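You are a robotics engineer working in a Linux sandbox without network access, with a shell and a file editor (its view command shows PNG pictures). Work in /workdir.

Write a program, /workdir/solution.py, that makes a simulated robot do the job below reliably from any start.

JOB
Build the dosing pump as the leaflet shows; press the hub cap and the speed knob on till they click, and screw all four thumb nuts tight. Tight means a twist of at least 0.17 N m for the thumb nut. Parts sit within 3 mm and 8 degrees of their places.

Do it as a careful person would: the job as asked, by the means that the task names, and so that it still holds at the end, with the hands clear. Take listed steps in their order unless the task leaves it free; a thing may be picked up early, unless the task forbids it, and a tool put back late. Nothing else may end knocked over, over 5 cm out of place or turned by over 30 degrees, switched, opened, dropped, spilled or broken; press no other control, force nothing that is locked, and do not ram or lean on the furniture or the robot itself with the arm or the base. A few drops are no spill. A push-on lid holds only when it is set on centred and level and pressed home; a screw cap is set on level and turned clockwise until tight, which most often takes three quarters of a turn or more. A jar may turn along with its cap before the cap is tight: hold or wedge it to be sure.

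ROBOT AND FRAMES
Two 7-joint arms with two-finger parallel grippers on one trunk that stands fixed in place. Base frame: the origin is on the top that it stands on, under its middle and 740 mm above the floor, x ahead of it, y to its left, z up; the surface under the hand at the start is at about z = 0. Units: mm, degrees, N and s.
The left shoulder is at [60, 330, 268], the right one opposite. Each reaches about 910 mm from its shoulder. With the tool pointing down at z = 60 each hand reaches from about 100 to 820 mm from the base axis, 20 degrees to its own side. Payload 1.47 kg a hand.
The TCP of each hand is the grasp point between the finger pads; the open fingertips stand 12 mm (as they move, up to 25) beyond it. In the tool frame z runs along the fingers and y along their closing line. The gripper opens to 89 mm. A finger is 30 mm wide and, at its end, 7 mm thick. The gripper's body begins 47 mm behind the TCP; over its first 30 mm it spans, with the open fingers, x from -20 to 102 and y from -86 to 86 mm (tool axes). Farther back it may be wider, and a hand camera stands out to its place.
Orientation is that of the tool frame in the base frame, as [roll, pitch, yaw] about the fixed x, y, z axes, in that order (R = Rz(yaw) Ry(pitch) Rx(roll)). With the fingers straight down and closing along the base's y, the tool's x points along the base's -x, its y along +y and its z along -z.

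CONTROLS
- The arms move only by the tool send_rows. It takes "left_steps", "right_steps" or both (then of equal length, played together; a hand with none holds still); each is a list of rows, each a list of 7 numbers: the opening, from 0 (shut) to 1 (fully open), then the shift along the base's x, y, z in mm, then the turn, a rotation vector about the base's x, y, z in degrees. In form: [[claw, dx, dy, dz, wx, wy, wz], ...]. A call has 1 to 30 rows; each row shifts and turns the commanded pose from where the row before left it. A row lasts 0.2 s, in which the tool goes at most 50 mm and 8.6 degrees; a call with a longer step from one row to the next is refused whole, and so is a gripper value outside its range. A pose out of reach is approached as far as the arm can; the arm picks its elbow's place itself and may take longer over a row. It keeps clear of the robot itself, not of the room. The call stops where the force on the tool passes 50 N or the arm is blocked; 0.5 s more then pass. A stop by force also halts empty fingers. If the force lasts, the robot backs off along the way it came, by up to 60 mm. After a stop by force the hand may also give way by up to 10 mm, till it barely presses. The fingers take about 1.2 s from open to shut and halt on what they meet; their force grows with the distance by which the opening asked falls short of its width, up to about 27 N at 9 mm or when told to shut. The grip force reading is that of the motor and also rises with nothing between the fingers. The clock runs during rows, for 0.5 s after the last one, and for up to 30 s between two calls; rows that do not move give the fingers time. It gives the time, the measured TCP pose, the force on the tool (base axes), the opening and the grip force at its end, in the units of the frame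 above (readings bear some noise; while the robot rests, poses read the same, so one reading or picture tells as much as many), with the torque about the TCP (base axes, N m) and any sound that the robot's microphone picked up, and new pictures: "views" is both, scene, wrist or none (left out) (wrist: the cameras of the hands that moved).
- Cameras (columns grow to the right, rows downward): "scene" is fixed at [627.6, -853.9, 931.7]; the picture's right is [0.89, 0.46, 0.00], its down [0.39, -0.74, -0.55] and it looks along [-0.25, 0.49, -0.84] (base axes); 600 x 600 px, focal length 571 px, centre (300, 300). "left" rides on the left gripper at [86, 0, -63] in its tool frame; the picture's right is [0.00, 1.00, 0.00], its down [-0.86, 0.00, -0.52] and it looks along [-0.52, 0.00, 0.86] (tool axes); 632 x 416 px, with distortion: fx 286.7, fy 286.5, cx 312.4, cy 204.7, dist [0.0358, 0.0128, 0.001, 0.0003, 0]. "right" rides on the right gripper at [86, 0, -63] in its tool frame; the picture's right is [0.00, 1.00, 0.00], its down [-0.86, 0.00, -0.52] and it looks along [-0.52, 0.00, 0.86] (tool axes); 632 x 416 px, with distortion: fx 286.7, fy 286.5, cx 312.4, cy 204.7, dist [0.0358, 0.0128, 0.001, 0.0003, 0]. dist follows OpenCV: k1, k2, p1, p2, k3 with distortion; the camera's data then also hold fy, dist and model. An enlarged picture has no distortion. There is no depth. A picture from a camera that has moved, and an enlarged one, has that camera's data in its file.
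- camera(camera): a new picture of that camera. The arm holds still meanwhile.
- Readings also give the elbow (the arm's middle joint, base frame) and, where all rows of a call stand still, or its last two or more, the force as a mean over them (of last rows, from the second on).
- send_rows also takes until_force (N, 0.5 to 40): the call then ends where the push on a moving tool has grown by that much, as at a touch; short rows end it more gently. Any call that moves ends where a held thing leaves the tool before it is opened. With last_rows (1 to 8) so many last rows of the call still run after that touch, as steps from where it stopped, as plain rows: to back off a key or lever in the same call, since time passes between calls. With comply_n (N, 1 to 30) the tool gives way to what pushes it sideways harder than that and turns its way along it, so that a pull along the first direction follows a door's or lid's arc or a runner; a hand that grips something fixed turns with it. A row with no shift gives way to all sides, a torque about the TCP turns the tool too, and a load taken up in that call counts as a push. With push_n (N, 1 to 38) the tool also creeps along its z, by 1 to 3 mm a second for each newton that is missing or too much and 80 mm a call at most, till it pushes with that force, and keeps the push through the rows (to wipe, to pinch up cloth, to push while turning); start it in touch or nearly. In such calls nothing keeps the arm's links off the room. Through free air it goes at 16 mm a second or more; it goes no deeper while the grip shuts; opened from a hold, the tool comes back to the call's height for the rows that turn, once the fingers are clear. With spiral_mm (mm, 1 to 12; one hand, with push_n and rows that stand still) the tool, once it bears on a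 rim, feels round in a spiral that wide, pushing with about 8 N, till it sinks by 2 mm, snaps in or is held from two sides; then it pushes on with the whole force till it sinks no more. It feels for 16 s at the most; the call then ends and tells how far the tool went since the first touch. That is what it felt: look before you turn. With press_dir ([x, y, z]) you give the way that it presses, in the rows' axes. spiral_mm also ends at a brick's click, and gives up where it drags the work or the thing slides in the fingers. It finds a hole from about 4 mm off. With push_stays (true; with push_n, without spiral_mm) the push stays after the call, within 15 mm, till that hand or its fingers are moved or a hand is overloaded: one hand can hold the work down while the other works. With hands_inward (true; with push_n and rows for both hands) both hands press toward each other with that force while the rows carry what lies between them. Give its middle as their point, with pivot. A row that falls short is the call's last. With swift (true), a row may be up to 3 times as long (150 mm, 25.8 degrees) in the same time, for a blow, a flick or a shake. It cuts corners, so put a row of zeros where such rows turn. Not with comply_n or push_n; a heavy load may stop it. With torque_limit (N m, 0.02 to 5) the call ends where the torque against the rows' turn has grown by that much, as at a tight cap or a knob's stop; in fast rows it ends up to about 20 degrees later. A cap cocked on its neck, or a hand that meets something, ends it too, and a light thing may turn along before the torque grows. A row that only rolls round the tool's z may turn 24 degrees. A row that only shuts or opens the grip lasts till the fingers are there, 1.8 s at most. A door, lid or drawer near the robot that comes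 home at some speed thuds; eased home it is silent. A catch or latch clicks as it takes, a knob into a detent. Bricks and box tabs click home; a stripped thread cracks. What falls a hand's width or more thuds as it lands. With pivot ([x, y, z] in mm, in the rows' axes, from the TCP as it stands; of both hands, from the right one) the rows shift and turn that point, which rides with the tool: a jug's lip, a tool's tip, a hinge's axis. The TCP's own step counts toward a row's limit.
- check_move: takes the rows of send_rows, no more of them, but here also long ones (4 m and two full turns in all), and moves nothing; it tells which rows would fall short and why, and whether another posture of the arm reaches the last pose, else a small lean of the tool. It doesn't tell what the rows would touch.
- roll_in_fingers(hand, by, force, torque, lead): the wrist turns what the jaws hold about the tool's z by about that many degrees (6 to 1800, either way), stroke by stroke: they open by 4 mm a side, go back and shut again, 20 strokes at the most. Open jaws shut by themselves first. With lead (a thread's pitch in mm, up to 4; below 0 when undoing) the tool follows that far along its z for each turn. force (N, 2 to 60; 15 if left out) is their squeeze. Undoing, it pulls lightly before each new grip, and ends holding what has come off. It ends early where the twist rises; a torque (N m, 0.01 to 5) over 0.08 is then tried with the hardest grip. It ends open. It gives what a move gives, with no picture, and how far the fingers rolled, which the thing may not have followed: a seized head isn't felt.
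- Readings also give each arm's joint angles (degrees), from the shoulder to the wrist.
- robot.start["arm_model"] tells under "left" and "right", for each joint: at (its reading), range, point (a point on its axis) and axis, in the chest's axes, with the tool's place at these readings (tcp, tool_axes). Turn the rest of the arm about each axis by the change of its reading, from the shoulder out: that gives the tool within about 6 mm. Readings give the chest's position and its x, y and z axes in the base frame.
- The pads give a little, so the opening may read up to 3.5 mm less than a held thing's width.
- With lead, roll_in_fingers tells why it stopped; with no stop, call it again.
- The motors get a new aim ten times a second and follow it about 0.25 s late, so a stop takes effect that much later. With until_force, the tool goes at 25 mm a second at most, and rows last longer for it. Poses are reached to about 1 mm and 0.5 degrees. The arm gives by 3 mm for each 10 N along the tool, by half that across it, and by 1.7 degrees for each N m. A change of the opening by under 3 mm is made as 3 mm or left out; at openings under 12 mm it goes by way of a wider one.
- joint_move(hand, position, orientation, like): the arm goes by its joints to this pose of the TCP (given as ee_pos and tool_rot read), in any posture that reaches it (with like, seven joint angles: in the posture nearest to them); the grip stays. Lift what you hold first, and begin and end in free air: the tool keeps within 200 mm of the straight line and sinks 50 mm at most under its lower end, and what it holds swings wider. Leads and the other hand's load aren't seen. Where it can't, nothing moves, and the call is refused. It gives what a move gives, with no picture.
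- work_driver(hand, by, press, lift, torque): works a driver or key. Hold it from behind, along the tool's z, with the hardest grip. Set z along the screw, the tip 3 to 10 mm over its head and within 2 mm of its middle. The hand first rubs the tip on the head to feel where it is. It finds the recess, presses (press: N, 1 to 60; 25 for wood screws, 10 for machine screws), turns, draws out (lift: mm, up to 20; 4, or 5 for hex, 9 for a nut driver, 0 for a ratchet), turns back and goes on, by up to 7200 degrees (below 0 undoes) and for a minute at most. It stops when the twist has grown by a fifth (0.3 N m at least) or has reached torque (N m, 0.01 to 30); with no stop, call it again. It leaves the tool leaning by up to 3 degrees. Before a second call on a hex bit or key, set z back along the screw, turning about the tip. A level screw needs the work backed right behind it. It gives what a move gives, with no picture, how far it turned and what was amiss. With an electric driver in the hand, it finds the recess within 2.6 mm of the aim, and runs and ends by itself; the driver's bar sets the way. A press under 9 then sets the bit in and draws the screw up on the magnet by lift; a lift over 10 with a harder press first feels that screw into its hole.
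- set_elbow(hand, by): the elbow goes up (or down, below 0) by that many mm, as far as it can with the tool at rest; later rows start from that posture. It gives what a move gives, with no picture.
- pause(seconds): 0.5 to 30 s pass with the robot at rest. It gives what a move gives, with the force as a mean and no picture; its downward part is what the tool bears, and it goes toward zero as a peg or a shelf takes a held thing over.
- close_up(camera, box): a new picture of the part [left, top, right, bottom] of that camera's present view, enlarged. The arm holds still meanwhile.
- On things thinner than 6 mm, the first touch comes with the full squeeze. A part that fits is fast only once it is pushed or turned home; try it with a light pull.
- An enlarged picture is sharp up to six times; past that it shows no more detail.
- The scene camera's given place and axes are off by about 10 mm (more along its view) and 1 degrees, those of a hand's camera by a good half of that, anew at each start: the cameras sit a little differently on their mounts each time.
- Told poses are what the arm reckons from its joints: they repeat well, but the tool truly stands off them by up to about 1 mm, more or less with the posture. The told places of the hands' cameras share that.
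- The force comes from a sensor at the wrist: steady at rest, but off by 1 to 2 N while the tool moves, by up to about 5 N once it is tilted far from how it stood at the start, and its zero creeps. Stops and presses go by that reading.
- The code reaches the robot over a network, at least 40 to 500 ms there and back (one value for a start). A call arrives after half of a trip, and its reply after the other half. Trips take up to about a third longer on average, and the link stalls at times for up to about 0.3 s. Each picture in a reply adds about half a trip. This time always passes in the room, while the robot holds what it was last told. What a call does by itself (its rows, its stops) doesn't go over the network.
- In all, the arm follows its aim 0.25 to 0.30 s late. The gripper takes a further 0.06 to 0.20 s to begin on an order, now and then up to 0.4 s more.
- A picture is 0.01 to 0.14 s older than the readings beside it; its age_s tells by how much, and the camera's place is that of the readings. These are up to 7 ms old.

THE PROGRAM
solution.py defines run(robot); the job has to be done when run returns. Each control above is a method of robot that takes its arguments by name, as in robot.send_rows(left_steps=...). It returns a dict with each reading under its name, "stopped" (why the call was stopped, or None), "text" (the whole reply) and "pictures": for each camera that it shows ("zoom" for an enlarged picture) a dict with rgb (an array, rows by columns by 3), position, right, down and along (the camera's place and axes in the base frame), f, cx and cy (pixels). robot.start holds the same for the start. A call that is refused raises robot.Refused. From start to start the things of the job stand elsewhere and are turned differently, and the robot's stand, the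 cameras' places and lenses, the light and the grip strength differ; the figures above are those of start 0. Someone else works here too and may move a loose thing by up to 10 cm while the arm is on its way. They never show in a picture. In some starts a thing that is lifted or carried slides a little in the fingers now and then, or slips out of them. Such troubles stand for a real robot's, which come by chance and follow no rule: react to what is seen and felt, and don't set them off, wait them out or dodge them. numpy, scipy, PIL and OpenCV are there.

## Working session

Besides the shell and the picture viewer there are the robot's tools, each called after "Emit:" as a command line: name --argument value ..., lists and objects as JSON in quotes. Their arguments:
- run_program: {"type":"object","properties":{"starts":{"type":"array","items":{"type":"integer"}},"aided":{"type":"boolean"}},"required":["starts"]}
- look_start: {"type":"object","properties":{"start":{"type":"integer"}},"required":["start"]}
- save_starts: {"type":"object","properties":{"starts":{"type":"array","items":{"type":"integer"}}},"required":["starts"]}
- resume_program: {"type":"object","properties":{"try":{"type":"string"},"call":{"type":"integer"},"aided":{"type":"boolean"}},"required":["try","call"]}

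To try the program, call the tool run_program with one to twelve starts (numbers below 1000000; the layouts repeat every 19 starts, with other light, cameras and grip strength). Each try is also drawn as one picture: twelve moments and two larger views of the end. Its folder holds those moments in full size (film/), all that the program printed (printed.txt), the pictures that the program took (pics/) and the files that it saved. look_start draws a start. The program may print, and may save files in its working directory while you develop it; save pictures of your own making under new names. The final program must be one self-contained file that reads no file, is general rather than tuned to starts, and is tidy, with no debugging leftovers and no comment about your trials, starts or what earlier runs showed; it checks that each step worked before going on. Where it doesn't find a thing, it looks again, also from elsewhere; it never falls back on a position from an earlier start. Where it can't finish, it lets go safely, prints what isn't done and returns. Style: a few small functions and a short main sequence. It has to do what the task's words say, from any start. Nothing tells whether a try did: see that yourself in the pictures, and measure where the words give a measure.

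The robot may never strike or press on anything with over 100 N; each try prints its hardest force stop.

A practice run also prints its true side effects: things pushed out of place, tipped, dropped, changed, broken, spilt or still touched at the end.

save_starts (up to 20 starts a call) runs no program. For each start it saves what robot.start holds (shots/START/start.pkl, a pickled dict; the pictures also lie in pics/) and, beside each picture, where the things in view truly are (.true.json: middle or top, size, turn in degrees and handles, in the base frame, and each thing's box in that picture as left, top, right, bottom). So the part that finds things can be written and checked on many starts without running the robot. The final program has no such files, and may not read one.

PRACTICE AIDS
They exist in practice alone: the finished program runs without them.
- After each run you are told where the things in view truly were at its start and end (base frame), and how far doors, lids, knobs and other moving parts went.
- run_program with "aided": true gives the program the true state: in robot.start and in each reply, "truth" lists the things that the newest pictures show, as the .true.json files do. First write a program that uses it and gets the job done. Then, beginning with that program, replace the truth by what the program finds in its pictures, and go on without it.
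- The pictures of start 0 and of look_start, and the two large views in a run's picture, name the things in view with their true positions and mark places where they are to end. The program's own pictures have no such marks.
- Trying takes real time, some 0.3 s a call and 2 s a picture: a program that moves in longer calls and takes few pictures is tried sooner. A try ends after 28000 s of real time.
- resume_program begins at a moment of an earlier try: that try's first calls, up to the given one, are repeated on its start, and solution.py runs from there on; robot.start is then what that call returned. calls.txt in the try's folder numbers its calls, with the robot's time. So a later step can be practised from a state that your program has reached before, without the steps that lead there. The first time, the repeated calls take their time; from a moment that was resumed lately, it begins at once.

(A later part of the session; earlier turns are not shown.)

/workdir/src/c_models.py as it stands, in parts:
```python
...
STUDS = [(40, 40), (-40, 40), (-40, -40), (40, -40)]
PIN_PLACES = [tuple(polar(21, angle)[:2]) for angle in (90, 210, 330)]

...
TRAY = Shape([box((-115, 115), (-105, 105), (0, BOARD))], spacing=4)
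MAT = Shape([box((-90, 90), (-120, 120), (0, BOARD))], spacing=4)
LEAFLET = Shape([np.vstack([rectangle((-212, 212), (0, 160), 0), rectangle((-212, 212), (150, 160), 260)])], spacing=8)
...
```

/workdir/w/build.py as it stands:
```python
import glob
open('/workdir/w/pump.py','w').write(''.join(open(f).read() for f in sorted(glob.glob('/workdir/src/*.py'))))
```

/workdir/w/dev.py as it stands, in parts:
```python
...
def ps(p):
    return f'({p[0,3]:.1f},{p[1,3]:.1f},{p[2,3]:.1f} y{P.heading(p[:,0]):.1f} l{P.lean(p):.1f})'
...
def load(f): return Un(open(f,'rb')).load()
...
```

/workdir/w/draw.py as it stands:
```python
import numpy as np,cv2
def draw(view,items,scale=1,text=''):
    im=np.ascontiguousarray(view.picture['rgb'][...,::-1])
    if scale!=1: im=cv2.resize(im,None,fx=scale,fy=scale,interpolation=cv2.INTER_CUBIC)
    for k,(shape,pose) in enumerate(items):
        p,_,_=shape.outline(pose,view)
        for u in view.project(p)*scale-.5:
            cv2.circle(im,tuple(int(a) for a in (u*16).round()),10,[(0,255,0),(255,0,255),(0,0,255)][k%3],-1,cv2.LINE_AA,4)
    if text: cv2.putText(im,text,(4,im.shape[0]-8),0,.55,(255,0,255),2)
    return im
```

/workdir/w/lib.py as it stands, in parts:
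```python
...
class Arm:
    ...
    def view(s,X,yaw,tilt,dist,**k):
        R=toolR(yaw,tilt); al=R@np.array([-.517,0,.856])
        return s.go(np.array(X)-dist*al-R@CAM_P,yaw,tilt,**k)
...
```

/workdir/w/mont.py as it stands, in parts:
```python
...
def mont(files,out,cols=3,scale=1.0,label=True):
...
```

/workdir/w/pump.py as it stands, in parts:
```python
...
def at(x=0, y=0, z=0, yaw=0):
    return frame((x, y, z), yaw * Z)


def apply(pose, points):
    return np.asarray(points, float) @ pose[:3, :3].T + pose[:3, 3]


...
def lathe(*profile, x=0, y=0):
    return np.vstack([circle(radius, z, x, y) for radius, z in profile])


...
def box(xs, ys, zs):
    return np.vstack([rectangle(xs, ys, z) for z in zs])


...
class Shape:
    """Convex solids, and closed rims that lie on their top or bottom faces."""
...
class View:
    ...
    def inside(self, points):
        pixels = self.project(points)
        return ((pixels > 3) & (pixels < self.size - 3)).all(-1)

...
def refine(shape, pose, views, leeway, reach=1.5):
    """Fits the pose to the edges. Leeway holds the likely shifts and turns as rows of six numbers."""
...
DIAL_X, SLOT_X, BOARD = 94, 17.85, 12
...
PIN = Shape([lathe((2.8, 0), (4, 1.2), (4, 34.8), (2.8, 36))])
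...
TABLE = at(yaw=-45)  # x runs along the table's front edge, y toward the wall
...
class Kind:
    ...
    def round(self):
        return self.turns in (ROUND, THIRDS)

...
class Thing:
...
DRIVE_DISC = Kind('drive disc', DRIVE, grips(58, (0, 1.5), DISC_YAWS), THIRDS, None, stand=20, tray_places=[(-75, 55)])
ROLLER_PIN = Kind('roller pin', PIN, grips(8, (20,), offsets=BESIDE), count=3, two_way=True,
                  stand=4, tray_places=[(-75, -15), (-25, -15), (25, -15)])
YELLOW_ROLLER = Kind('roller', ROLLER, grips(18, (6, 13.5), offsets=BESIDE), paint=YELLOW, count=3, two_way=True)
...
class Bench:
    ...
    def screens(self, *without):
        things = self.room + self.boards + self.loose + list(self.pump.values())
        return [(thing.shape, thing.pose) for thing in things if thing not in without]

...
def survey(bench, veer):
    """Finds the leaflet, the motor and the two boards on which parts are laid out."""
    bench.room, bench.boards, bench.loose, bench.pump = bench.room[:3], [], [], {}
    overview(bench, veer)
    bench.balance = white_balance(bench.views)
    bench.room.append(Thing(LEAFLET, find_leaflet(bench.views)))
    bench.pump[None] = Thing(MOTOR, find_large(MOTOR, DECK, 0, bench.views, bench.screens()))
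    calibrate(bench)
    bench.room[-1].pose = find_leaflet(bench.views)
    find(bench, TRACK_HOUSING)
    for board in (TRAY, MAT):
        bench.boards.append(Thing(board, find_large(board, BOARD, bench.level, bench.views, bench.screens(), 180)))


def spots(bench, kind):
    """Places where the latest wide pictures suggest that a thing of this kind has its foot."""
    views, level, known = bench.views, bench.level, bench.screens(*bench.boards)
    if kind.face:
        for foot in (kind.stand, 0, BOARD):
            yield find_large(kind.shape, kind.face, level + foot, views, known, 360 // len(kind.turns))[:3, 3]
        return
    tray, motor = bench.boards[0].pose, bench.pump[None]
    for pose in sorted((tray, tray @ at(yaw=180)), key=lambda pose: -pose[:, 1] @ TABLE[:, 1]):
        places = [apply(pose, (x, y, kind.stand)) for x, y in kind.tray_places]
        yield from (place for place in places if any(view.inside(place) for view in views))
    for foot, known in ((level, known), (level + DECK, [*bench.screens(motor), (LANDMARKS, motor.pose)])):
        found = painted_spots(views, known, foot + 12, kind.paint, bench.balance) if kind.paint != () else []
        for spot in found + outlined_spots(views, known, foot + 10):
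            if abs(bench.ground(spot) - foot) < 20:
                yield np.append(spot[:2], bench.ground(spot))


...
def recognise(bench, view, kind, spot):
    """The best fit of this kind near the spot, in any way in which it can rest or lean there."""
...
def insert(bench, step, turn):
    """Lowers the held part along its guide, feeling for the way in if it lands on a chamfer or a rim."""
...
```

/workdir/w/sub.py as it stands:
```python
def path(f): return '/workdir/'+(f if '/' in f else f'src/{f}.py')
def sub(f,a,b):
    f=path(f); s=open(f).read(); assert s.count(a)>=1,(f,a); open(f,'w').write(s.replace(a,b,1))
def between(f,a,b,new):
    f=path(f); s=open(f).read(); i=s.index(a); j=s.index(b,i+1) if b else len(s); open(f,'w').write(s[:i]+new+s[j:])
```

```bash
cd /workdir; ls runs | tail -12; grep -n "examine\|Trying\|Stopped\|righting\|=== STEP\|noted" runs/038_start142/log.txt | cut -c1-210 | sed -n 25,140p; cat w/t_fix.py; cat w/sub.py w/lg.sh w/mont.py
```

```text
034_start67
034_start75
035_start116
035_start118
035_start121
035_start123
036_start118
037_start118
038_start135
038_start137
038_start140
038_start142
133:[  89   151s  155r] noted roller (84.4,-195.3,0.5 y0.3 l0.0)
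134:[  89   151s  155r] examine thumb nut [  86.   -197.      0.53] -> ('roller', array([  84.39, -195.26,   10.5 ]), '(84.4,-195.3,0.5 y0.3 l0.0)')
141:[  92   156s  161r] noted roller (279.1,6.8,0.5 y0.0 l0.0)
142:[  92   156s  161r] examine thumb nut [280.     7.     0.53] -> ('roller', array([279.14,   6.77,  10.5 ]), '(279.1,6.8,0.5 y0.0 l0.0)')
149:[  95   160s  166r] noted roller (311.8,-43.9,0.5 y-0.0 l0.0)
150:[  95   160s  166r] examine thumb nut [312.   -43.     0.53] -> ('roller', array([311.82, -43.86,  10.5 ]), '(311.8,-43.9,0.5 y-0.0 l0.0)')
157:[  98   167s  176r] noted thumb nut (479.3,-602.0,0.5 y-0.3 l0.0)
158:[  98   167s  176r] examine thumb nut [ 480.   -603.      0.53] -> ('thumb nut', array([ 479.34, -602.03,    8.5 ]), '(479.3,-602.0,0.5 y-0.3 l0.0)')
163:[ 101   176s  194r] noted inlet fitting (721.2,-566.3,0.5 y26.3 l0.0)
164:[ 101   176s  194r] examine inlet fitting [ 720.   -565.      0.53] -> ('inlet fitting', array([ 722.36, -568.75,   15.  ]), '(721.2,-566.3,0.5 y26.3 l0.0)')
175:[ 108   199s  233r] noted outlet fitting (766.9,-482.5,9.3 y26.5 l90.0)
176:[ 108   199s  233r] examine outlet fitting [ 778.   -473.      0.53] -> ('outlet fitting', array([ 781.08, -478.49,    9.3 ]), '(766.9,-482.5,9.3 y26.5 l90.0)')
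181:[ 111   213s  247r] examine speed knob [ 582.   -629.     12.53] -> None
186:[ 116   222s  253r] noted speed knob (374.0,-124.5,0.5 y-0.2 l0.0)
187:[ 116   222s  253r] examine speed knob [ 374.   -125.      0.53] -> ('speed knob', array([ 374.02, -124.49,    9.5 ]), '(374.0,-124.5,0.5 y-0.2 l0.0)')
189:[ 116   222s  253r] === STEP 0 thrust washer
210:[ 140   256s  277r] === STEP 1 drive disc
229:[ 163   293s  316r] === STEP 2 roller pin
249:[ 186   326s  346r] === STEP 3 roller pin
269:[ 210   361s  373r] === STEP 4 roller pin
278:Trying again, since the part has slipped out of the fingers.
286:[ 233   391s  393r] examine roller pin [ 198.3  -135.2    12.53] -> None
297:[ 244   411s  410r] examine roller pin [123.86 -68.51   4.53] -> None
304:[ 247   417s  417r] examine roller pin [ 159.36 -103.72    4.53] -> None
319:[ 254   431s  432r] examine roller pin [ 194.86 -138.93    4.53] -> None
327:[ 258   440s  440r] examine roller pin [ 251.48 -152.84    4.53] -> None
334:[ 261   445s  448r] examine roller pin [ 215.98 -117.63    4.53] -> None
341:[ 264   451s  454r] examine roller pin [180.48 -82.42   4.53] -> None
355:[ 270   465s  471r] examine roller pin [ 157.6  -103.6    12.53] -> None
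369:[ 276   480s  488r] examine roller pin [ 194.   -138.7    12.53] -> None
383:[ 282   495s  504r] examine roller pin [121.2  -67.2   12.53] -> None
397:[ 288   509s  518r] examine roller pin [191.4  -13.9   12.53] -> None
411:[ 294   522s  534r] examine roller pin [169.3  -36.    12.53] -> None
418:[ 297   529s  541r] examine roller pin [ 262.9  -133.5    12.53] -> None
425:[ 300   535s  548r] examine roller pin [ 291.5  -104.9    12.53] -> None
448:[ 307   552s  575r] examine roller pin [ 335.7  -115.3    12.53] -> None
462:[ 313   575s  599r] examine roller pin [151.1  -13.9   12.53] -> None
476:[ 320   591s  619r] noted roller pin (120.5,-111.6,14.7 y26.7 l75.1)
477:[ 320   591s  619r] examine roller pin [ 136.8  -146.5    12.53] -> ('roller pin', array([ 129.03, -126.78,   19.34]), '(120.5,-111.6,14.7 y26.7 l75.1)')
479:[ 322   597s  624r] righting roller pin (120.5,-111.6,14.7 y26.7 l75.1) ('pick', '(133.4,-134.6,42.1 roll66 tilt-12.0 wr175)', 'w', np.float64(8.0), 'tipping', 75, 'cost', np.float64(4.4))
483:Trying again, since the roller pin is not where it was.
499:[ 339   631s  657r] examine roller pin [ 129.03 -126.78   12.53] -> None
509:[ 349   651s  672r] examine roller pin [123.86 -68.51   4.53] -> None
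516:[ 352   657s  680r] examine roller pin [ 159.36 -103.72    4.53] -> None
531:[ 359   672s  696r] examine roller pin [ 194.86 -138.93    4.53] -> None
539:[ 363   681s  706r] examine roller pin [ 251.48 -152.84    4.53] -> None
546:[ 366   688s  715r] examine roller pin [ 215.98 -117.63    4.53] -> None
553:[ 369   695s  723r] examine roller pin [180.48 -82.42   4.53] -> None
567:[ 375   710s  741r] examine roller pin [ 194.   -137.4    12.53] -> None
581:[ 381   725s  758r] examine roller pin [122.5  -67.2   12.53] -> None
595:[ 387   740s  775r] examine roller pin [ 157.6  -102.3    12.53] -> None
609:[ 393   754s  792r] examine roller pin [171.9  -34.7   12.53] -> None
623:[ 399   768s  808r] examine roller pin [ 264.2  -132.2    12.53] -> None
637:[ 405   782s  823r] noted roller pin (195.3,-20.9,21.6 y45.5 l89.9)
638:[ 405   782s  823r] examine roller pin [192.7  -13.9   12.53] -> ('roller pin', array([182.45,  -8.24,  21.64]), '(195.3,-20.9,21.6 y45.5 l89.9)')
640:[ 407   787s  827r] righting roller pin (195.3,-20.9,21.6 y45.5 l89.9) ('pick', '(182.4,-8.2,43.0 roll156 tilt-0.0 wr344)', 'w', np.float64(36.0), 'tipping', 0, 'cost', np.float64(3.6))
645:Trying again, since the roller pin was not gripped.
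659:[ 445   838s  865r] noted track housing (510.2,-318.8,0.5 y71.9 l0.0)
660:[ 445   838s  865r] examine track housing [ 510.39 -319.47    0.53] -> ('track housing', array([ 510.23, -318.78,   28.5 ]), '(510.2,-318.8,0.5 y71.9 l0.0)')
667:[ 449   846s  871r] noted cover (635.1,-457.7,20.5 y45.6 l0.0)
668:[ 449   846s  871r] examine cover [ 634.01 -458.54   20.53] -> ('cover', array([ 635.07, -457.74,   30.53]), '(635.1,-457.7,20.5 y45.6 l0.0)')
673:[ 452   851s  875r] noted keeper disc (226.6,-70.2,20.5 y74.0 l0.0)
674:[ 452   851s  875r] examine keeper disc [226.4  -71.62  20.53] -> ('keeper disc', array([226.57, -70.22,  24.03]), '(226.6,-70.2,20.5 y74.0 l0.0)')
681:[ 455   854s  880r] examine roller pin [123.86 -68.51   4.53] -> None
688:[ 458   859s  886r] examine roller pin [ 159.36 -103.72    4.53] -> None
703:[ 465   871s  899r] examine roller pin [ 194.86 -138.93    4.53] -> None
711:[ 469   878s  907r] examine roller pin [ 251.48 -152.84    4.53] -> None
718:[ 472   883s  913r] examine roller pin [ 215.98 -117.63    4.53] -> None
725:[ 475   888s  918r] examine roller pin [180.48 -82.42   4.53] -> None
730:[ 478   896s  926r] examine roller pin [  84.8  -195.9     0.53] -> None
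735:[ 481   901s  931r] examine roller pin [281.1    4.3    0.53] -> None
741:[ 485   910s  937r] examine roller pin [ 481.3  -600.2     0.53] -> None
746:[ 488   916s  942r] examine roller pin [312.3  -43.8    0.53] -> None
751:[ 491   921s  946r] examine roller pin [ 439.7  -238.8     0.53] -> None
759:[ 495   927s  953r] examine roller pin [ 611.3  -615.8    12.53] -> None
764:[ 498   934s  958r] examine roller pin [ 789.4  -466.3     0.53] -> None
769:[ 501   942s  964r] examine roller pin [268.1   61.5    0.53] -> None
778:[ 504   949s  973r] examine roller pin [ 763.4  -474.1     0.53] -> None
787:[ 507   955s  981r] examine roller pin [ 721.8  -552.1     0.53] -> None
794:[ 511   963s  987r] examine roller pin [ 554.1  -582.     12.53] -> None
809:[ 518   980s 1002r] examine roller pin [122.5  -67.2   12.53] -> None
816:[ 521   985s 1008r] examine roller pin [ 157.6  -102.3    12.53] -> None
830:[ 527   997s 1021r] noted roller pin (195.0,-21.2,21.0 y45.5 l89.3)
831:[ 527   997s 1021r] examine roller pin [191.4  -20.4   12.53] -> ('roller pin', array([182.23,  -8.53,  21.17]), '(195.0,-21.2,21.0 y45.5 l89.3)')
835:[ 530  1005s 1029r] noted hub cap (262.2,64.2,0.5 y0.1 l0.0)
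836:[ 530  1005s 1029r] examine hub cap [262.    63.     0.53] -> ('hub cap', array([262.21,  64.21,   7.  ]), '(262.2,64.2,0.5 y0.1 l0.0)')
844:[ 534  1017s 1041r] noted thumb nut (610.3,-615.6,12.5 y-0.4 l0.0)
845:[ 534  1017s 1041r] examine thumb nut [ 610.   -619.     12.53] -> ('thumb nut', array([ 610.33, -615.6 ,   20.5 ]), '(610.3,-615.6,12.5 y-0.4 l0.0)')
852:[ 537  1025s 1051r] noted thumb nut (553.5,-584.6,12.5 y-0.1 l0.0)
853:[ 537  1025s 1051r] examine thumb nut [ 554.   -587.     12.53] -> ('thumb nut', array([ 553.52, -584.58,   20.5 ]), '(553.5,-584.6,12.5 y-0.1 l0.0)')
860:[ 540  1036s 1063r] noted thumb nut (439.3,-237.4,0.5 y-0.4 l0.0)
861:[ 540  1036s 1063r] examine thumb nut [ 440.   -237.      0.53] -> ('thumb nut', array([ 439.28, -237.4 ,    8.5 ]), '(439.3,-237.4,0.5 y-0.4 l0.0)')
869:[ 544  1049s 1077r] noted roller (84.4,-195.1,0.5 y-0.4 l0.0)
870:[ 544  1049s 1077r] examine thumb nut [  84.   -197.      0.53] -> ('roller', array([  84.37, -195.11,   10.5 ]), '(84.4,-195.1,0.5 y-0.4 l0.0)')
877:[ 547  1055s 1084r] noted roller (279.1,6.9,0.5 y0.0 l0.0)
878:[ 547  1055s 1084r] examine thumb nut [280.     7.     0.53] -> ('roller', array([279.12,   6.94,  10.5 ]), '(279.1,6.9,0.5 y0.0 l0.0)')
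885:[ 550  1061s 1091r] noted roller (311.7,-44.1,0.5 y-0.0 l0.0)
886:[ 550  1061s 1091r] examine thumb nut [312.   -43.     0.53] -> ('roller', array([311.73, -44.14,  10.5 ]), '(311.7,-44.1,0.5 y-0.0 l0.0)')
894:[ 554  1070s 1099r] noted thumb nut (479.4,-602.2,0.5 y-0.4 l0.0)
895:[ 554  1070s 1099r] examine thumb nut [ 482.   -603.      0.53] -> ('thumb nut', array([ 479.43, -602.2 ,    8.5 ]), '(479.4,-602.2,0.5 y-0.4 l0.0)')
900:[ 557  1080s 1114r] noted inlet fitting (721.2,-566.2,0.5 y26.3 l0.0)
901:[ 557  1080s 1114r] examine inlet fitting [ 720.   -565.      0.53] -> ('inlet fitting', array([ 722.4 , -568.63,   15.  ]), '(721.2,-566.2,0.5 y26.3 l0.0)')
911:[ 564  1106s 1140r] noted outlet fitting (766.7,-482.5,9.3 y26.2 l90.0)
912:[ 564  1106s 1140r] examine outlet fitting [ 778.   -473.      0.53] -> ('outlet fitting', array([ 780.87, -478.51,    9.3 ]), '(766.7,-482.5,9.3 y26.2 l90.0)')
917:[ 567  1115s 1150r] examine speed knob [ 580.   -627.     12.53] -> None
922:[ 570  1121s 1156r] examine speed knob [ 742.   -493.     12.53] -> None
927:[ 573  1126s 1161r] examine speed knob [ 594.   -645.     12.53] -> None
931:[ 576  1133s 1166r] noted speed knob (374.1,-124.4,0.5 y-0.3 l0.0)
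932:[ 576  1133s 1166r] examine speed knob [ 374.   -125.      0.53] -> ('speed knob', array([ 374.15, -124.38,    9.5 ]), '(374.1,-124.4,0.5 y-0.3 l0.0)')
934:[ 578  1135s 1168r] righting roller pin (195.0,-21.2,21.0 y45.5 l89.3) ('pick', '(182.2,-8.5,42.9 roll246 tilt-0.0 wr344)', 'w', np.float64(8.0), 'tipping', 0, 'cost', np.float64(4.8))
938:Trying again, since the roller pin is not where it was.
954:[ 595  1166s 1190r] examine roller pin [182.23  -8.53  12.53] -> None
963:[ 604  1178s 1202r] examine roller pin [123.86 -68.51   4.53] -> None
970:[ 607  1184s 1209r] examine roller pin [ 159.36 -103.72    4.53] -> None
985:[ 614  1198s 1225r] examine roller pin [ 194.86 -138.93    4.53] -> None
993:[ 618  1206s 1232r] examine roller pin [ 251.48 -152.84    4.53] -> None
import sys; sys.path.insert(0,'/workdir/w')
from dev import *
import mont
b,_,_=load('/workdir/runs/038_start142/cp_4.pkl')
tray=b.boards[0].pose; tray=min((tray,tray@P.at(yaw=180)),key=lambda p:-p[:,1]@P.TABLE[:,1]); print(ps(tray))
ims=[]
for n in (237,241):
    v=load(f'/workdir/runs/038_start142/view{n:04d}.pkl')[0]
    g=P.apply(tray,P.level_grid(np.array([0,0,20.]),125,.3))
    im=v.sample(g,.3)[...,::-1].astype(np.uint8).copy()
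    for k in range(-120,121,10):
        c=int((k+125)/.3)
        cv2.line(im,(c,0),(c,8),(0,0,255)); cv2.line(im,(0,c),(8,c),(0,0,255))
        if k%20==0: cv2.putText(im,str(k),(c-10,20),0,.35,(0,0,255)); cv2.putText(im,str(k),(10,c+4),0,.35,(0,0,255))
    ims.append(im)
mont.mont(ims,'/workdir/w/m1.png',2)
def path(f): return '/workdir/'+(f if '/' in f else f'src/{f}.py')
def sub(f,a,b):
    f=path(f); s=open(f).read(); assert s.count(a)>=1,(f,a); open(f,'w').write(s.replace(a,b,1))
def between(f,a,b,new):
    f=path(f); s=open(f).read(); i=s.index(a); j=s.index(b,i+1) if b else len(s); open(f,'w').write(s[:i]+new+s[j:])
#!/bin/bash
# usage: lg.sh run from-pattern to-pattern
awk "/$2/{f=1} f{print} f&&/$3/{if(n++>=${4:-0})exit}" runs/$1/log.txt | sed "s/np.float64//g; s/{'hand': 'right', 'position'.*}//; s/send_rows //; s/'until_force'/uf/; s/ T \[[^]]*\]//; s/no clear posture.*//; s/ \+[0-9]*r\]/]/" | cut -c1-${W:-190}
import sys,cv2,numpy as np,glob
def mont(files,out,cols=3,scale=1.0,label=True):
    ims=[]
    for f in files:
        im=cv2.imread(f) if isinstance(f,str) else f
        ims.append((f if isinstance(f,str) else '',im))
    H=max(i.shape[0] for _,i in ims);W=max(i.shape[1] for _,i in ims)
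    rows=(len(ims)+cols-1)//cols
    M=np.zeros((rows*H,cols*W,3),np.uint8)
    for k,(f,im) in enumerate(ims):
        y,x=k//cols*H,k%cols*W
        M[y:y+im.shape[0],x:x+im.shape[1]]=im
        if label and f: cv2.putText(M,f.split('/')[-1][:-4],(x+3,y+14),0,.5,(255,0,255),1)
    if scale!=1: M=cv2.resize(M,None,fx=scale,fy=scale,interpolation=cv2.INTER_AREA)
    cv2.imwrite(out,M)
if __name__=='__main__':
    mont(sys.argv[4:],sys.argv[1],int(sys.argv[2]),float(sys.argv[3]))
```

```bash
cd /workdir; nproc; python3 - <<'E'
import pickle,sys,numpy as np
sys.path.insert(0,'w')
L=pickle.load(open('w/layouts.pkl','rb'))
print(type(L), list(L.keys()) if isinstance(L,dict) else len(L))
l=L[0] if not isinstance(L,dict) else L[list(L.keys())[0]]
print(l if len(str(l))<3000 else str(l)[:3000])
E
```

```text
2
<class 'dict'> [13, 1, 11, 7, 9, 17, 6, 16, 8, 5, 4, 18, 3, 15, 12, 2, 14, 10, 0]
[{'name': 'pump motor', 'centre': [322.0, -295.0, 69.0], 'size': [190.0, 125.0, 138.0], 'yaw': -45.0, 'tilt': 0, 'foot_top_z': [0.0, 138.0]}, {'name': 'thrust washer', 'centre': [266.0, -88.0, 22.0], 'size': [30.0, 30.0, 4.0], 'yaw': -45.0, 'tilt': 0, 'foot_top_z': [20.0, 24.0]}, {'name': 'drive disc', 'centre': [164.0, 14.0, 25.0], 'size': [58.0, 58.0, 9.0], 'yaw': -45.0, 'tilt': 0, 'foot_top_z': [20.0, 29.0]}, {'name': 'roller', 'centre': [187.0, -296.0, 10.0], 'size': [18.0, 17.0, 20.0], 'yaw': -63.0, 'tilt': 0, 'foot_top_z': [0.0, 20.0]}, {'name': 'roller', 'centre': [199.0, -336.0, 10.0], 'size': [18.0, 17.0, 20.0], 'yaw': -138.0, 'tilt': 0, 'foot_top_z': [0.0, 20.0]}, {'name': 'roller', 'centre': [300.0, -114.0, 22.0], 'size': [18.0, 17.0, 20.0], 'yaw': -19.0, 'tilt': 0, 'foot_top_z': [12.0, 32.0]}, {'name': 'keeper disc', 'centre': [217.0, -39.0, 24.0], 'size': [58.0, 58.0, 7.0], 'yaw':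 -45.0, 'tilt': 0, 'foot_top_z': [20.0, 27.0]}, {'name': 'track housing', 'centre': [474.0, -403.0, 28.0], 'size': [100.0, 100.0, 56.0], 'yaw': -32.0, 'tilt': 0, 'foot_top_z': [0.0, 56.0]}, {'name': 'inlet fitting', 'centre': [508.0, -558.0, 27.0], 'size': [18.0, 39.0, 29.0], 'yaw': 113.0, 'tilt': 0, 'foot_top_z': [12.0, 41.0]}, {'name': 'outlet fitting', 'centre': [598.0, -333.0, 15.0], 'size': [18.0, 39.0, 29.0], 'yaw': 56.0, 'tilt': 0, 'foot_top_z': [0.0, 29.0]}, {'name': 'pump cover', 'centre': [635.0, -458.0, 30.0], 'size': [100.0, 100.0, 20.0], 'yaw': -45.0, 'tilt': 0, 'foot_top_z': [20.0, 40.0]}, {'name': 'hub cap', 'centre': [355.0, 43.0, 7.0], 'size': [22.0, 22.0, 13.0], 'yaw': -164.0, 'tilt': 0, 'foot_top_z': [0.0, 13.0]}, {'name': 'speed knob', 'centre': [82.0, -68.0, 21.0], 'size': [28.0, 28.0, 18.0], 'yaw': -42.0, 'tilt': 0, 'foot_top_z': [12.0, 30.0]}, {'name': 'thumb nut', 'centre': [807.0, -527.0, 8.0], 'size': [25.0, 25.0, 16.0], 'yaw': 139.0, 'tilt': 0, 'foot_top_z': [0.0, 16.0]}, {'name': 'thumb nut', 'centre': [546.0, -263.0, 8.0], 'size': [25.0, 25.0, 16.0], 'yaw': -141.0, 'tilt': 0, 'foot_top_z': [0.0, 16.0]}, {'name': 'thumb nut', 'centre': [670.0, -619.0, 8.0], 'size': [25.0, 25.0, 16.0], 'yaw': 93.0, 'tilt': 0, 'foot_top_z': [0.0, 16.0]}, {'name': 'roller pin', 'centre': [114.0, -35.0, 22.0], 'size': [8.0, 8.0, 36.0], 'yaw': -45.0, 'tilt': 0, 'foot_top_z': [4.0, 40.0]}, {'name': 'roller pin', 'centre': [149.0, -70.0, 22.0], 'size': [8.0, 8.0, 36.0], 'yaw': -45.0, 'tilt': 0, 'foot_top_z': [4.0, 40.0]}, {'name': 'roller pin', 'centre': [185.0, -106.0, 22.0], 'size': [8.0, 8.0, 36.0], 'yaw': -45.0, 'tilt': 0, 'foot_top_z': [4.0, 40.0]}]
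```

```bash
cd /workdir; python3 - <<'E'
import pickle,sys,numpy as np
L=pickle.load(open('w/layouts.pkl','rb'))
for k in sorted(L):
    l=L[k]
    g=lambda n:[t for t in l if t['name']==n]
    w,d,kp=g('thrust washer'),g('drive disc'),g('keeper disc')
    print(k,[ (t['centre'],t['yaw']) for t in w+d+kp], [t['centre'][:2] for t in g('roller pin')], 'motor',[(t['centre'][:2],t['yaw']) for t in g('pump motor')])
E
```

```text
0 [([318.0, -79.0, 22.0], -48.0), ([221.0, 29.0, 25.0], -48.0), ([271.0, -27.0, 24.0], -48.0)] [[169.0, -18.0], [202.0, -55.0], [235.0, -92.0]] motor [([307.0, -331.0], -59.0)]
1 [([297.0, -108.0, 22.0], -48.0), ([200.0, 0.0, 25.0], -48.0), ([250.0, -56.0, 24.0], -48.0)] [[148.0, -47.0], [181.0, -85.0], [215.0, -122.0]] motor [([333.0, -313.0], 81.0)]
2 [([280.0, -187.0, 22.0], -50.0), ([186.0, -77.0, 25.0], -50.0), ([234.0, -134.0, 24.0], -50.0)] [[133.0, -122.0], [165.0, -160.0], [197.0, -198.0]] motor [([280.0, -396.0], -134.0)]
3 [([285.0, -71.0, 22.0], -48.0), ([187.0, 37.0, 25.0], -48.0), ([238.0, -19.0, 24.0], -48.0)] [[135.0, -11.0], [169.0, -48.0], [203.0, -85.0]] motor [([337.0, -318.0], -123.0)]
4 [([255.0, -122.0, 22.0], -46.0), ([155.0, -17.0, 25.0], -46.0), ([207.0, -71.0, 24.0], -46.0)] [[105.0, -65.0], [139.0, -101.0], [174.0, -138.0]] motor [([261.0, -340.0], 35.0)]
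5 [([339.0, -100.0, 22.0], -48.0), ([241.0, 7.0, 25.0], -48.0), ([292.0, -48.0, 24.0], -48.0)] [[189.0, -40.0], [223.0, -77.0], [257.0, -114.0]] motor [([500.0, -261.0], -57.0)]
6 [([295.0, -90.0, 22.0], -41.0), ([185.0, 4.0, 25.0], -41.0), ([242.0, -45.0, 24.0], -41.0)] [[140.0, -49.0], [178.0, -82.0], [216.0, -114.0]] motor [([332.0, -304.0], -45.0)]
7 [([276.0, -120.0, 22.0], -45.0), ([173.0, -18.0, 25.0], -45.0), ([226.0, -71.0, 24.0], -45.0)] [[124.0, -67.0], [159.0, -102.0], [194.0, -138.0]] motor [([387.0, -298.0], 139.0)]
8 [([276.0, -120.0, 22.0], -45.0), ([173.0, -18.0, 25.0], -45.0), ([226.0, -71.0, 24.0], -45.0)] [[124.0, -67.0], [159.0, -103.0], [194.0, -138.0]] motor [([307.0, -453.0], -138.0)]
9 [([276.0, -120.0, 22.0], -45.0), ([173.0, -18.0, 25.0], -45.0), ([226.0, -71.0, 24.0], -45.0)] [[124.0, -67.0], [159.0, -102.0], [194.0, -138.0]] motor [([274.0, -403.0], 23.0)]
10 [([276.0, -120.0, 22.0], -45.0), ([173.0, -18.0, 25.0], -45.0), ([226.0, -71.0, 24.0], -45.0)] [[159.0, -102.0], [194.0, -138.0], [124.0, -67.0]] motor [([332.0, -304.0], -45.0)]
11 [([269.0, -105.0, 22.0], -44.0), ([164.0, -6.0, 25.0], -44.0), ([219.0, -57.0, 24.0], -44.0)] [[116.0, -56.0], [152.0, -91.0], [188.0, -125.0]] motor [([332.0, -304.0], -45.0)]
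12 [([270.0, -124.0, 22.0], -46.0), ([170.0, -19.0, 25.0], -46.0), ([221.0, -73.0, 24.0], -46.0)] [[119.0, -67.0], [154.0, -104.0], [188.0, -140.0]] motor [([280.0, -359.0], 128.0)]
13 [([266.0, -88.0, 22.0], -45.0), ([164.0, 14.0, 25.0], -45.0), ([217.0, -39.0, 24.0], -45.0)] [[114.0, -35.0], [149.0, -70.0], [185.0, -106.0]] motor [([322.0, -295.0], -45.0)]
14 [([276.0, -120.0, 22.0], -45.0), ([173.0, -18.0, 25.0], -45.0), ([226.0, -71.0, 24.0], -45.0)] [[194.0, -138.0], [124.0, -67.0], [159.0, -102.0]] motor [([322.0, -311.0], -49.0)]
15 [([276.0, -120.0, 22.0], -45.0), ([173.0, -18.0, 25.0], -45.0), ([226.0, -71.0, 24.0], -45.0)] [[194.0, -138.0], [124.0, -67.0], [159.0, -102.0]] motor [([354.0, -285.0], -70.0)]
16 [([276.0, -120.0, 22.0], -45.0), ([173.0, -18.0, 25.0], -45.0), ([226.0, -71.0, 24.0], -45.0)] [[124.0, -67.0], [159.0, -102.0], [194.0, -138.0]] motor [([308.0, -358.0], 47.0)]
17 [([253.0, -114.0, 22.0], -45.0), ([151.0, -11.0, 25.0], -45.0), ([203.0, -64.0, 24.0], -45.0)] [[101.0, -60.0], [136.0, -96.0], [171.0, -131.0]] motor [([342.0, -306.0], -44.0)]
18 [([226.0, -132.0, 22.0], -44.0), ([122.0, -31.0, 25.0], -44.0), ([176.0, -83.0, 24.0], -44.0)] [[73.0, -82.0], [109.0, -116.0], [145.0, -151.0]] motor [([337.0, -289.0], 15.0)]
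```

```bash
cd /workdir; python3 - <<'E'
import sys; sys.path.insert(0,'w')
from sub import *
sub('c_models',"MAT = Shape(","""STANDS = Shape([box((x - half, x + half), (37, 73), (BOARD, 20)) for x, half in ((-75, 18), (0, 18), (70, 5))]
               + [lathe((5, BOARD - 1), (5, BOARD), x=x, y=y) for x, y in TRAY_HOLES], spacing=2)
MAT = Shape(""")
sub('c_models',"PIN_PLACES = ","TRAY_HOLES = [(-75, -15), (-25, -15), (25, -15)]\nPIN_PLACES = ")
sub('f_kinds',"""count=3, two_way=True,
                  stand=4, tray_places=[(-75, -15), (-25, -15), (25, -15)])""","""count=3, two_way=True, stand=4, tray_places=TRAY_HOLES)""")
sub('h_find',"""bench.screens(), 180)))
""","""bench.screens(), 180)))
    tray = bench.boards[0]
    if tray.pose[:, 1] @ TABLE[:, 1] < 0:
        tray.pose = tray.pose @ at(yaw=180)
    bench.room.append(Thing(STANDS, tray.pose))
""")
between('h_find',"    tray, motor = bench.boards[0].pose","    for foot, known in","""    motor, places = bench.pump[None], [apply(bench.boards[0].pose, (x, y, kind.stand)) for x, y in kind.tray_places]
    yield from (place for place in places if any(view.inside(place) for view in views))
""")
E
python3 w/build.py; cat > w/t_fix2.py <<'E'
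import sys; sys.path.insert(0,'/workdir/w')
from dev import *
import mont,glob
R='/workdir/runs/038_start142/'
b,_,_=load(R+'cp_4.pkl')
tray=b.boards[0]
if tray.pose[:,1]@P.TABLE[:,1]<0: tray.pose=tray.pose@P.at(yaw=180)
b.loose=[t for t in b.loose if t.kind is not P.ROLLER_PIN]
b.views=[load(R+f'view{n:04d}.pkl')[0] for n in (237,241)]
print([s.round() for s in P.spots(b,P.ROLLER_PIN)])
b.room.append(P.Thing(P.STANDS,tray.pose))
print([s.round() for s in P.spots(b,P.ROLLER_PIN)])
ims=[draw(v,[(P.STANDS,tray.pose)],1,'') for v in b.views]
mont.mont(ims,'/workdir/w/m1.png',2)
E
python3 w/t_fix2.py; grep -i "roller pin" runs/038_start142/printed.txt | tail -5; ls runs/038_start142 | grep -v "fit\|view"
```

```text
[array([124., -69.,   5.]), array([ 159., -104.,    5.]), array([ 195., -139.,    5.]), array([ 158., -104.,   13.]), array([ 194., -139.,   13.]), array([121., -67.,  13.]), array([191., -14.,  13.]), array([169., -36.,  13.]), array([ 263., -134.,   13.]), array([ 292., -105.,   13.]), array([ 336., -115.,   13.]), array([151., -14.,  13.]), array([ 137., -146.,   13.]), array([  38., -104.,   13.]), array([169.,   4.,  13.]), array([ 122., -111.,   13.]), array([ 195., -258.,   13.]), array([ 67., -59.,   1.]), array([ 133., -293.,    1.]), array([ 173., -264.,    1.]), array([ 102., -197.,    1.]), array([250.,  52.,   1.]), array([ 354., -102.,    1.]), array([ 174., -373.,   62.]), array([ 194., -383.,   62.])]
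[array([124., -69.,   5.]), array([ 159., -104.,    5.]), array([ 195., -139.,    5.]), array([ 336., -115.,   13.]), array([ 137., -146.,   13.]), array([  38., -104.,   13.]), array([ 122., -111.,   13.]), array([ 195., -258.,   13.]), array([ 67., -59.,   1.]), array([ 133., -293.,    1.]), array([ 173., -264.,    1.]), array([ 102., -197.,    1.]), array([250.,  52.,   1.]), array([ 354., -102.,    1.]), array([ 263., -134.,   13.]), array([ 290., -108.,   13.]), array([64.,  7.,  1.]), array([ 84., -45.,  13.]), array([ 350., -132.,    1.]), array([199., -19.,  13.]), array([ 37., -82.,   1.]), array([172., -41.,  13.]), array([272., -61.,  13.]), array([ 174., -373.,   62.]), array([ 194., -383.,   62.])]
Trying again, since the roller pin is not where it was.
Trying again, since the roller pin was not gripped.
Trying again, since the roller pin is not where it was.
Trying again, since the roller pin could not be stood upright.
Stopped, since the roller pin could not be stood upright. Not done: roller pin, roller, roller, roller, keeper disc, hub cap, track housing, inlet fitting, outlet fitting, cover, thumb nut, thumb nut, thumb nut, thumb nut, speed knob
calls.txt
cp_1.pkl
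cp_2.pkl
cp_3.pkl
cp_4.pkl
cp_stock.pkl
film
film.png
log.txt
pics
printed.txt
solution.py
```

View /workdir/w/m1.png

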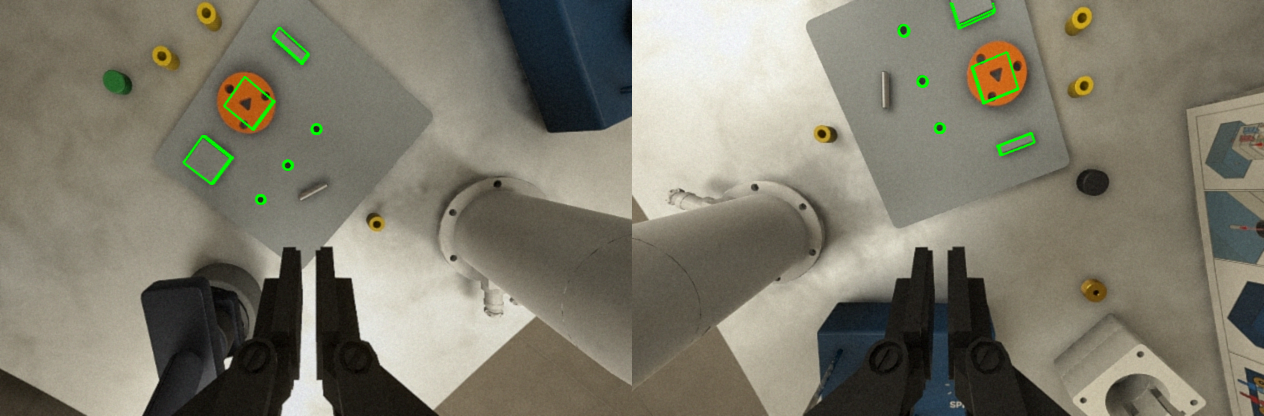

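```bash
cd /workdir; sed -n 463,499p runs/038_start142/log.txt | cut -c1-200; cat > w/t_fix3.py <<'E'
import sys; sys.path.insert(0,'/workdir/w')
from dev import *
import mont,glob
R='/workdir/runs/038_start142/'
fs=[f for f in sorted(glob.glob(R+'view*.pkl')) if 314<=int(f[-8:-4])<=339]
print(fs)
ims=[cv2.resize(load(f)[0].picture['rgb'][...,::-1],(420,420)) for f in fs]
mont.mont(ims,'/workdir/w/m1.png',3)
E
python3 w/t_fix3.py
```

```text
[ 316   583s  604r]   travel -> (137.9,-147.1,149.0 roll180 tilt0.1 wr198) [ 80. -60. -15. 172. -14.  67.  11.]
[ 317   583s  605r]   fit#252 PIN (123.6,-111.3,16.5 y22.1 l90.0) d=[ -6.37  18.5  -14.  ] t=[88.78 17.36 17.36] share=0.45 spread=0.36 len=106
[ 317   583s  605r]   fit#253 PIN (122.9,-113.2,8.5 y19.5 l90.0) d=[ -7.94  16.37 -14.  ] t=[89.05 15.3  15.3 ] share=0.35 spread=0.33 len=106
[ 317   583s  607r]   fit#254 PIN (122.9,-109.9,15.9 y32.8 l68.0) d=[-5.53 22.18  0.47] t=[-38.85 -17.57   8.38] share=0.53 spread=0.44 len=106
[ 317   583s  609r]   fit#255 PIN (121.5,-112.9,9.1 y29.0 l80.4) d=[-7.68 17.61 -2.02] t=[-22.92 -22.9    2.87] share=0.50 spread=0.43 len=101
[ 317   583s  609r]   fit#256 PIN (122.9,-109.9,16.1 y33.2 l67.8) d=[0.06 0.09 0.26] t=[ 0.14 -0.73  0.42] share=0.54 spread=0.45 len=106
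[ 319   591s  613r]   travel -> (137.5,-147.0,148.5 roll120 tilt-0.2 wr201) [ 67. -57.  -0. 172.  -0.  65.  60.]
[ 320   591s  614r]   fit#257 PIN (124.1,-110.7,16.5 y21.7 l90.0) d=[ -6.06  19.05 -14.  ] t=[88.83 17.02 17.02] share=0.48 spread=0.39 len=106
[ 320   591s  614r]   fit#258 PIN (116.5,-110.7,8.5 y28.4 l90.0) d=[-11.73  20.   -14.  ] t=[87.99 22.24 22.24] share=0.33 spread=0.32 len=105
[ 320   591s  617r]   fit#259 PIN (121.1,-111.9,15.8 y26.7 l73.1) d=[-6.95 19.75 -1.13] t=[-42.52   2.43   9.18] share=0.62 spread=0.52 len=101
[ 320   591s  619r]   fit#260 PIN (122.0,-109.9,12.9 y21.3 l96.8) d=[-9.09 19.62 -3.37] t=[-22.29  21.71   4.13] share=0.53 spread=0.44 len=101
[ 320   591s  619r]   fit#261 PIN (122.8,-110.0,15.7 y33.4 l68.3) d=[-0.04 -0.11 -0.21] t=[ 0.78 -0.81  0.61] share=0.36 spread=0.34 len=204
[ 320   591s  619r]   fit#262 PIN (120.5,-111.6,14.7 y26.7 l75.1) d=[-0.82 -0.03 -1.66] t=[ 2.93 -1.04 -0.35] share=0.53 spread=0.50 len=208
[ 320   591s  619r] noted roller pin (120.5,-111.6,14.7 y26.7 l75.1)
[ 320   591s  619r] examine roller pin [ 136.8  -146.5    12.53] -> ('roller pin', array([ 129.03, -126.78,   19.34]), '(120.5,-111.6,14.7 y26.7 l75.1)')
[ 321   597s  621r] direct roller pin (120.5,-111.6,14.7 y26.7 l75.1) None
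[ 322   597s  624r] righting roller pin (120.5,-111.6,14.7 y26.7 l75.1) ('pick', '(133.4,-134.6,42.1 roll66 tilt-12.0 wr175)', 'w', np.float64(8.0), 'tipping', 75, 'cost', np.float64(4.4))
[ 326   604s  627r]   set_elbow n=0 {'hand': 'right', 'by': 100} [ 139.5 -145.3  101.5] w 14.0 F [0.8 0.  0.2] T [-0.01  0.14  0.  ] J [ 88. -75. -51. 181. -45.  64. 147.] OOR: row 1
[ 326   604s  627r]   travel -> (139.5,-145.3,101.5 roll69 tilt-11.9 wr170) [ 88. -75. -51. 181. -45.  64. 147.]
[ 327   604s  628r]   fit#263 PIN (121.1,-110.7,14.7 y26.9 l75.1) d=[0.62 0.93 0.  ] t=[-0.   -0.    0.13] share=0.32 spread=0.31 len=86
Trying again, since the roller pin is not where it was.
[ 332   618s  636r]   joint_move n=0 {'hand': 'right', 'position': [360.8061998515521, -36.88631875862893, 340.0], 'orientation': [180.0, 1.2722218725854067e-14, 44.25793996728638], 'like': [44.257939
[ 334   622s  640r]   travel -> (129.2,-127.2,149.9 roll180 tilt-0.1 wr215) [ 61. -53.  11. 170.  10.  63.  -8.]
[ 335   622s  640r]   fit#264 PIN (123.5,-110.8,16.5 y22.2 l90.0) d=[  1.27  -0.66 -14.  ] t=[88.77 17.4  17.4 ] share=0.48 spread=0.37 len=105
[ 335   622s  641r]   fit#265 PIN (126.5,-113.6,8.5 y10.7 l90.0) d=[  0.79  -4.54 -14.  ] t=[89.72  8.38  8.38] share=0.32 spread=0.32 len=104
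[ 335   622s  643r]   fit#266 PIN (123.1,-109.4,16.8 y21.8 l82.4) d=[ 1.46  1.17 -2.94] t=[-36.6   15.55   6.36] share=0.48 spread=0.41 len=106
[ 335   622s  644r]   fit#267 PIN (123.0,-113.9,7.2 y32.7 l74.8) d=[ 1.94 -2.55 -1.86] t=[-25.58 -23.88  -4.54] share=0.49 spread=0.41 len=101
[ 335   622s  644r]   fit#268 PIN (123.1,-109.4,16.9 y21.8 l82.8) d=[-0.02  0.01 -0.04] t=[ 0.28  0.32 -0.16] share=0.49 spread=0.41 len=106
[ 338   631s  650r]   set_elbow n=0 {'hand': 'right', 'by': 100} [  89.6 -134.5  141.9] w 14.0 F [ 0.6  0.2 -0.5] T [-0.01  0.06 -0.04] J [ 92. -63.  13. 177.  -9.  64.  91.] OOR: row 1
[ 338   631s  650r]   travel -> (89.6,-134.5,141.9 roll79 tilt20.1 wr189) [ 92. -63.  13. 177.  -9.  64.  91.]
[ 339   631s  651r]   fit#269 PIN (124.3,-110.6,16.5 y21.2 l90.0) d=[  1.74  -0.57 -14.  ] t=[88.88 16.6  16.6 ] share=0.39 spread=0.35 len=101
[ 339   631s  651r]   fit#270 PIN (123.5,-111.3,8.5 y22.2 l90.0) d=[  1.29  -1.15 -14.  ] t=[88.77 17.43 17.43] share=0.39 spread=0.34 len=101
[ 339   631s  654r]   fit#271 PIN (123.8,-110.7,21.7 y18.5 l98.8) d=[ 1.34 -0.41 -3.18] t=[ -6.33 -15.86  -2.85] share=0.48 spread=0.42 len=106
[ 339   631s  656r]   fit#272 PIN (123.0,-111.4,12.8 y19.6 l96.7) d=[ 0.71 -1.23 -3.41] t=[ -8.31 -16.6   -2.38] share=0.43 spread=0.37 len=106
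[ 339   631s  656r]   fit#273 PIN (123.8,-109.3,19.0 y22.1 l88.3) d=[ 0.27 -0.33  0.32] t=[ 5.74  1.55 -1.89] share=0.41 spread=0.38 len=212
[ 339   631s  656r]   fit#274 PIN (124.6,-110.2,20.5 y17.9 l96.1) d=[ 0.47  0.24 -0.3 ] t=[-2.3  -1.73 -1.69] share=0.41 spread=0.39 len=209
[ 339   631s  657r] examine roller pin [ 129.03 -126.78   12.53] -> None
['/workdir/runs/038_start142/view0317.pkl', '/workdir/runs/038_start142/view0320.pkl', '/workdir/runs/038_start142/view0327.pkl', '/workdir/runs/038_start142/view0335.pkl', '/workdir/runs/038_start142/view0339.pkl']
```

View /workdir/w/m1.png

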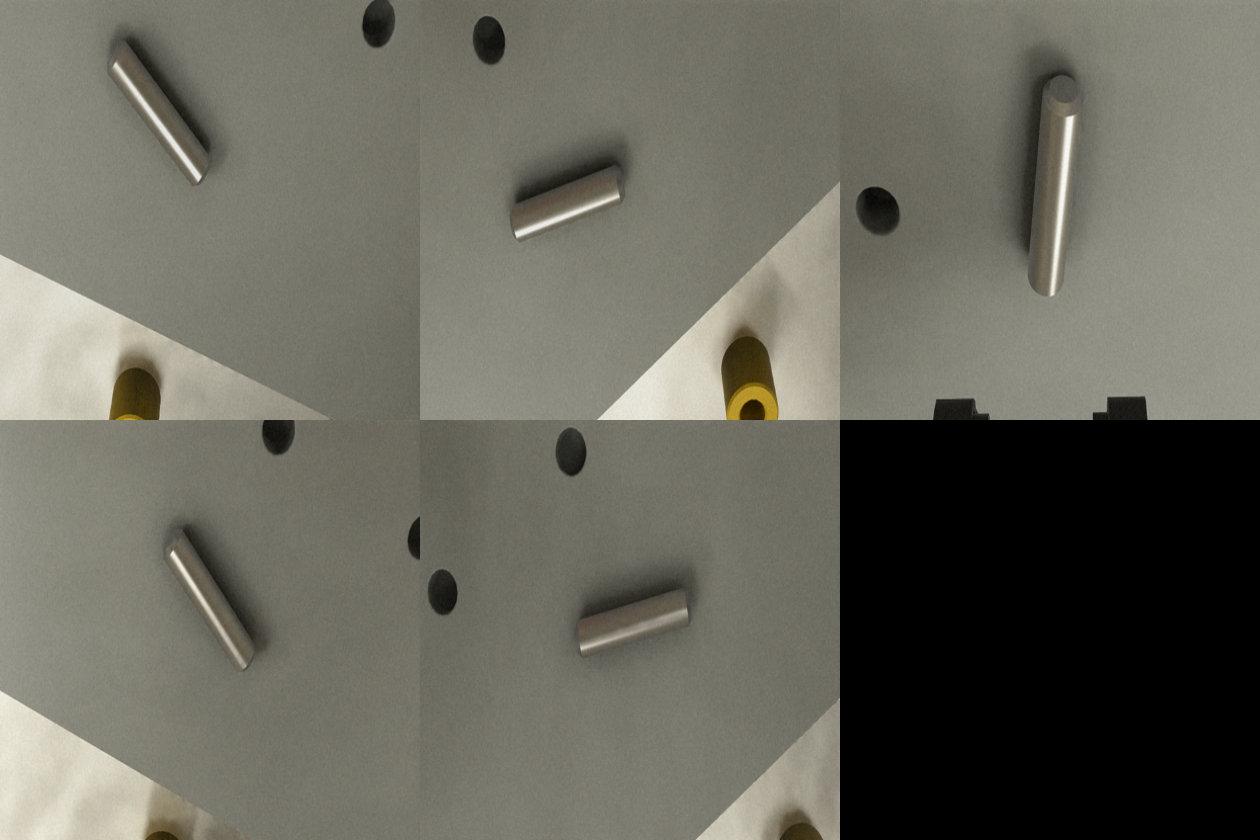

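```bash
cd /workdir; cat > w/t_fix3.py <<'E'
import sys; sys.path.insert(0,'/workdir/w')
from dev import *
import mont,glob
R='/workdir/runs/038_start142/'
b,_,_=load(R+'cp_4.pkl')
tray=b.boards[0]
if tray.pose[:,1]@P.TABLE[:,1]<0: tray.pose=tray.pose@P.at(yaw=180)
b.loose=[t for t in b.loose if t.kind is not P.ROLLER_PIN]
b.room.append(P.Thing(P.STANDS,tray.pose))
ims=[];vs=[]
for n in (317,320,327,335,339):
    v=load(R+f'view{n:04d}.pkl')[0]; v.screens.append((P.STANDS,tray.pose)); vs.append(v)
    f=P.recognise(b,v,P.ROLLER_PIN,np.array([132,-135,12.5]))
    print(n,ps(f.pose),P.apply(f.pose,P.PIN.middle),round(f.share,2),round(f.spread,2))
    ims.append(cv2.resize(draw(v,[(P.PIN,f.pose)],1,''),(420,420)))
    if len(vs)==2:
        g=P.refine(P.PIN,f.pose,vs,P.TUMBLE); print(' both',ps(g.pose),g.spread)
mont.mont(ims,'/workdir/w/m1.png',3)
E
python3 w/t_fix3.py
```

```text
317 (121.3,-111.4,16.5 y22.7 l90.0) [ 128.21 -127.99   16.5 ] 0.78 0.68
320 (120.0,-110.9,14.3 y22.7 l95.6) [ 126.22 -127.74   12.53] 0.64 0.57
 both (121.1,-111.3,16.1 y22.6 l92.2) 0.6373896685197733
327 (121.5,-111.3,16.5 y22.7 l90.0) [ 128.49 -127.94   16.5 ] 0.72 0.7
335 (121.4,-111.3,16.5 y22.6 l90.0) [ 128.31 -127.93   16.5 ] 0.77 0.71
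339 (121.7,-111.6,16.5 y22.5 l90.0) [ 128.58 -128.23   16.5 ] 0.66 0.61
```

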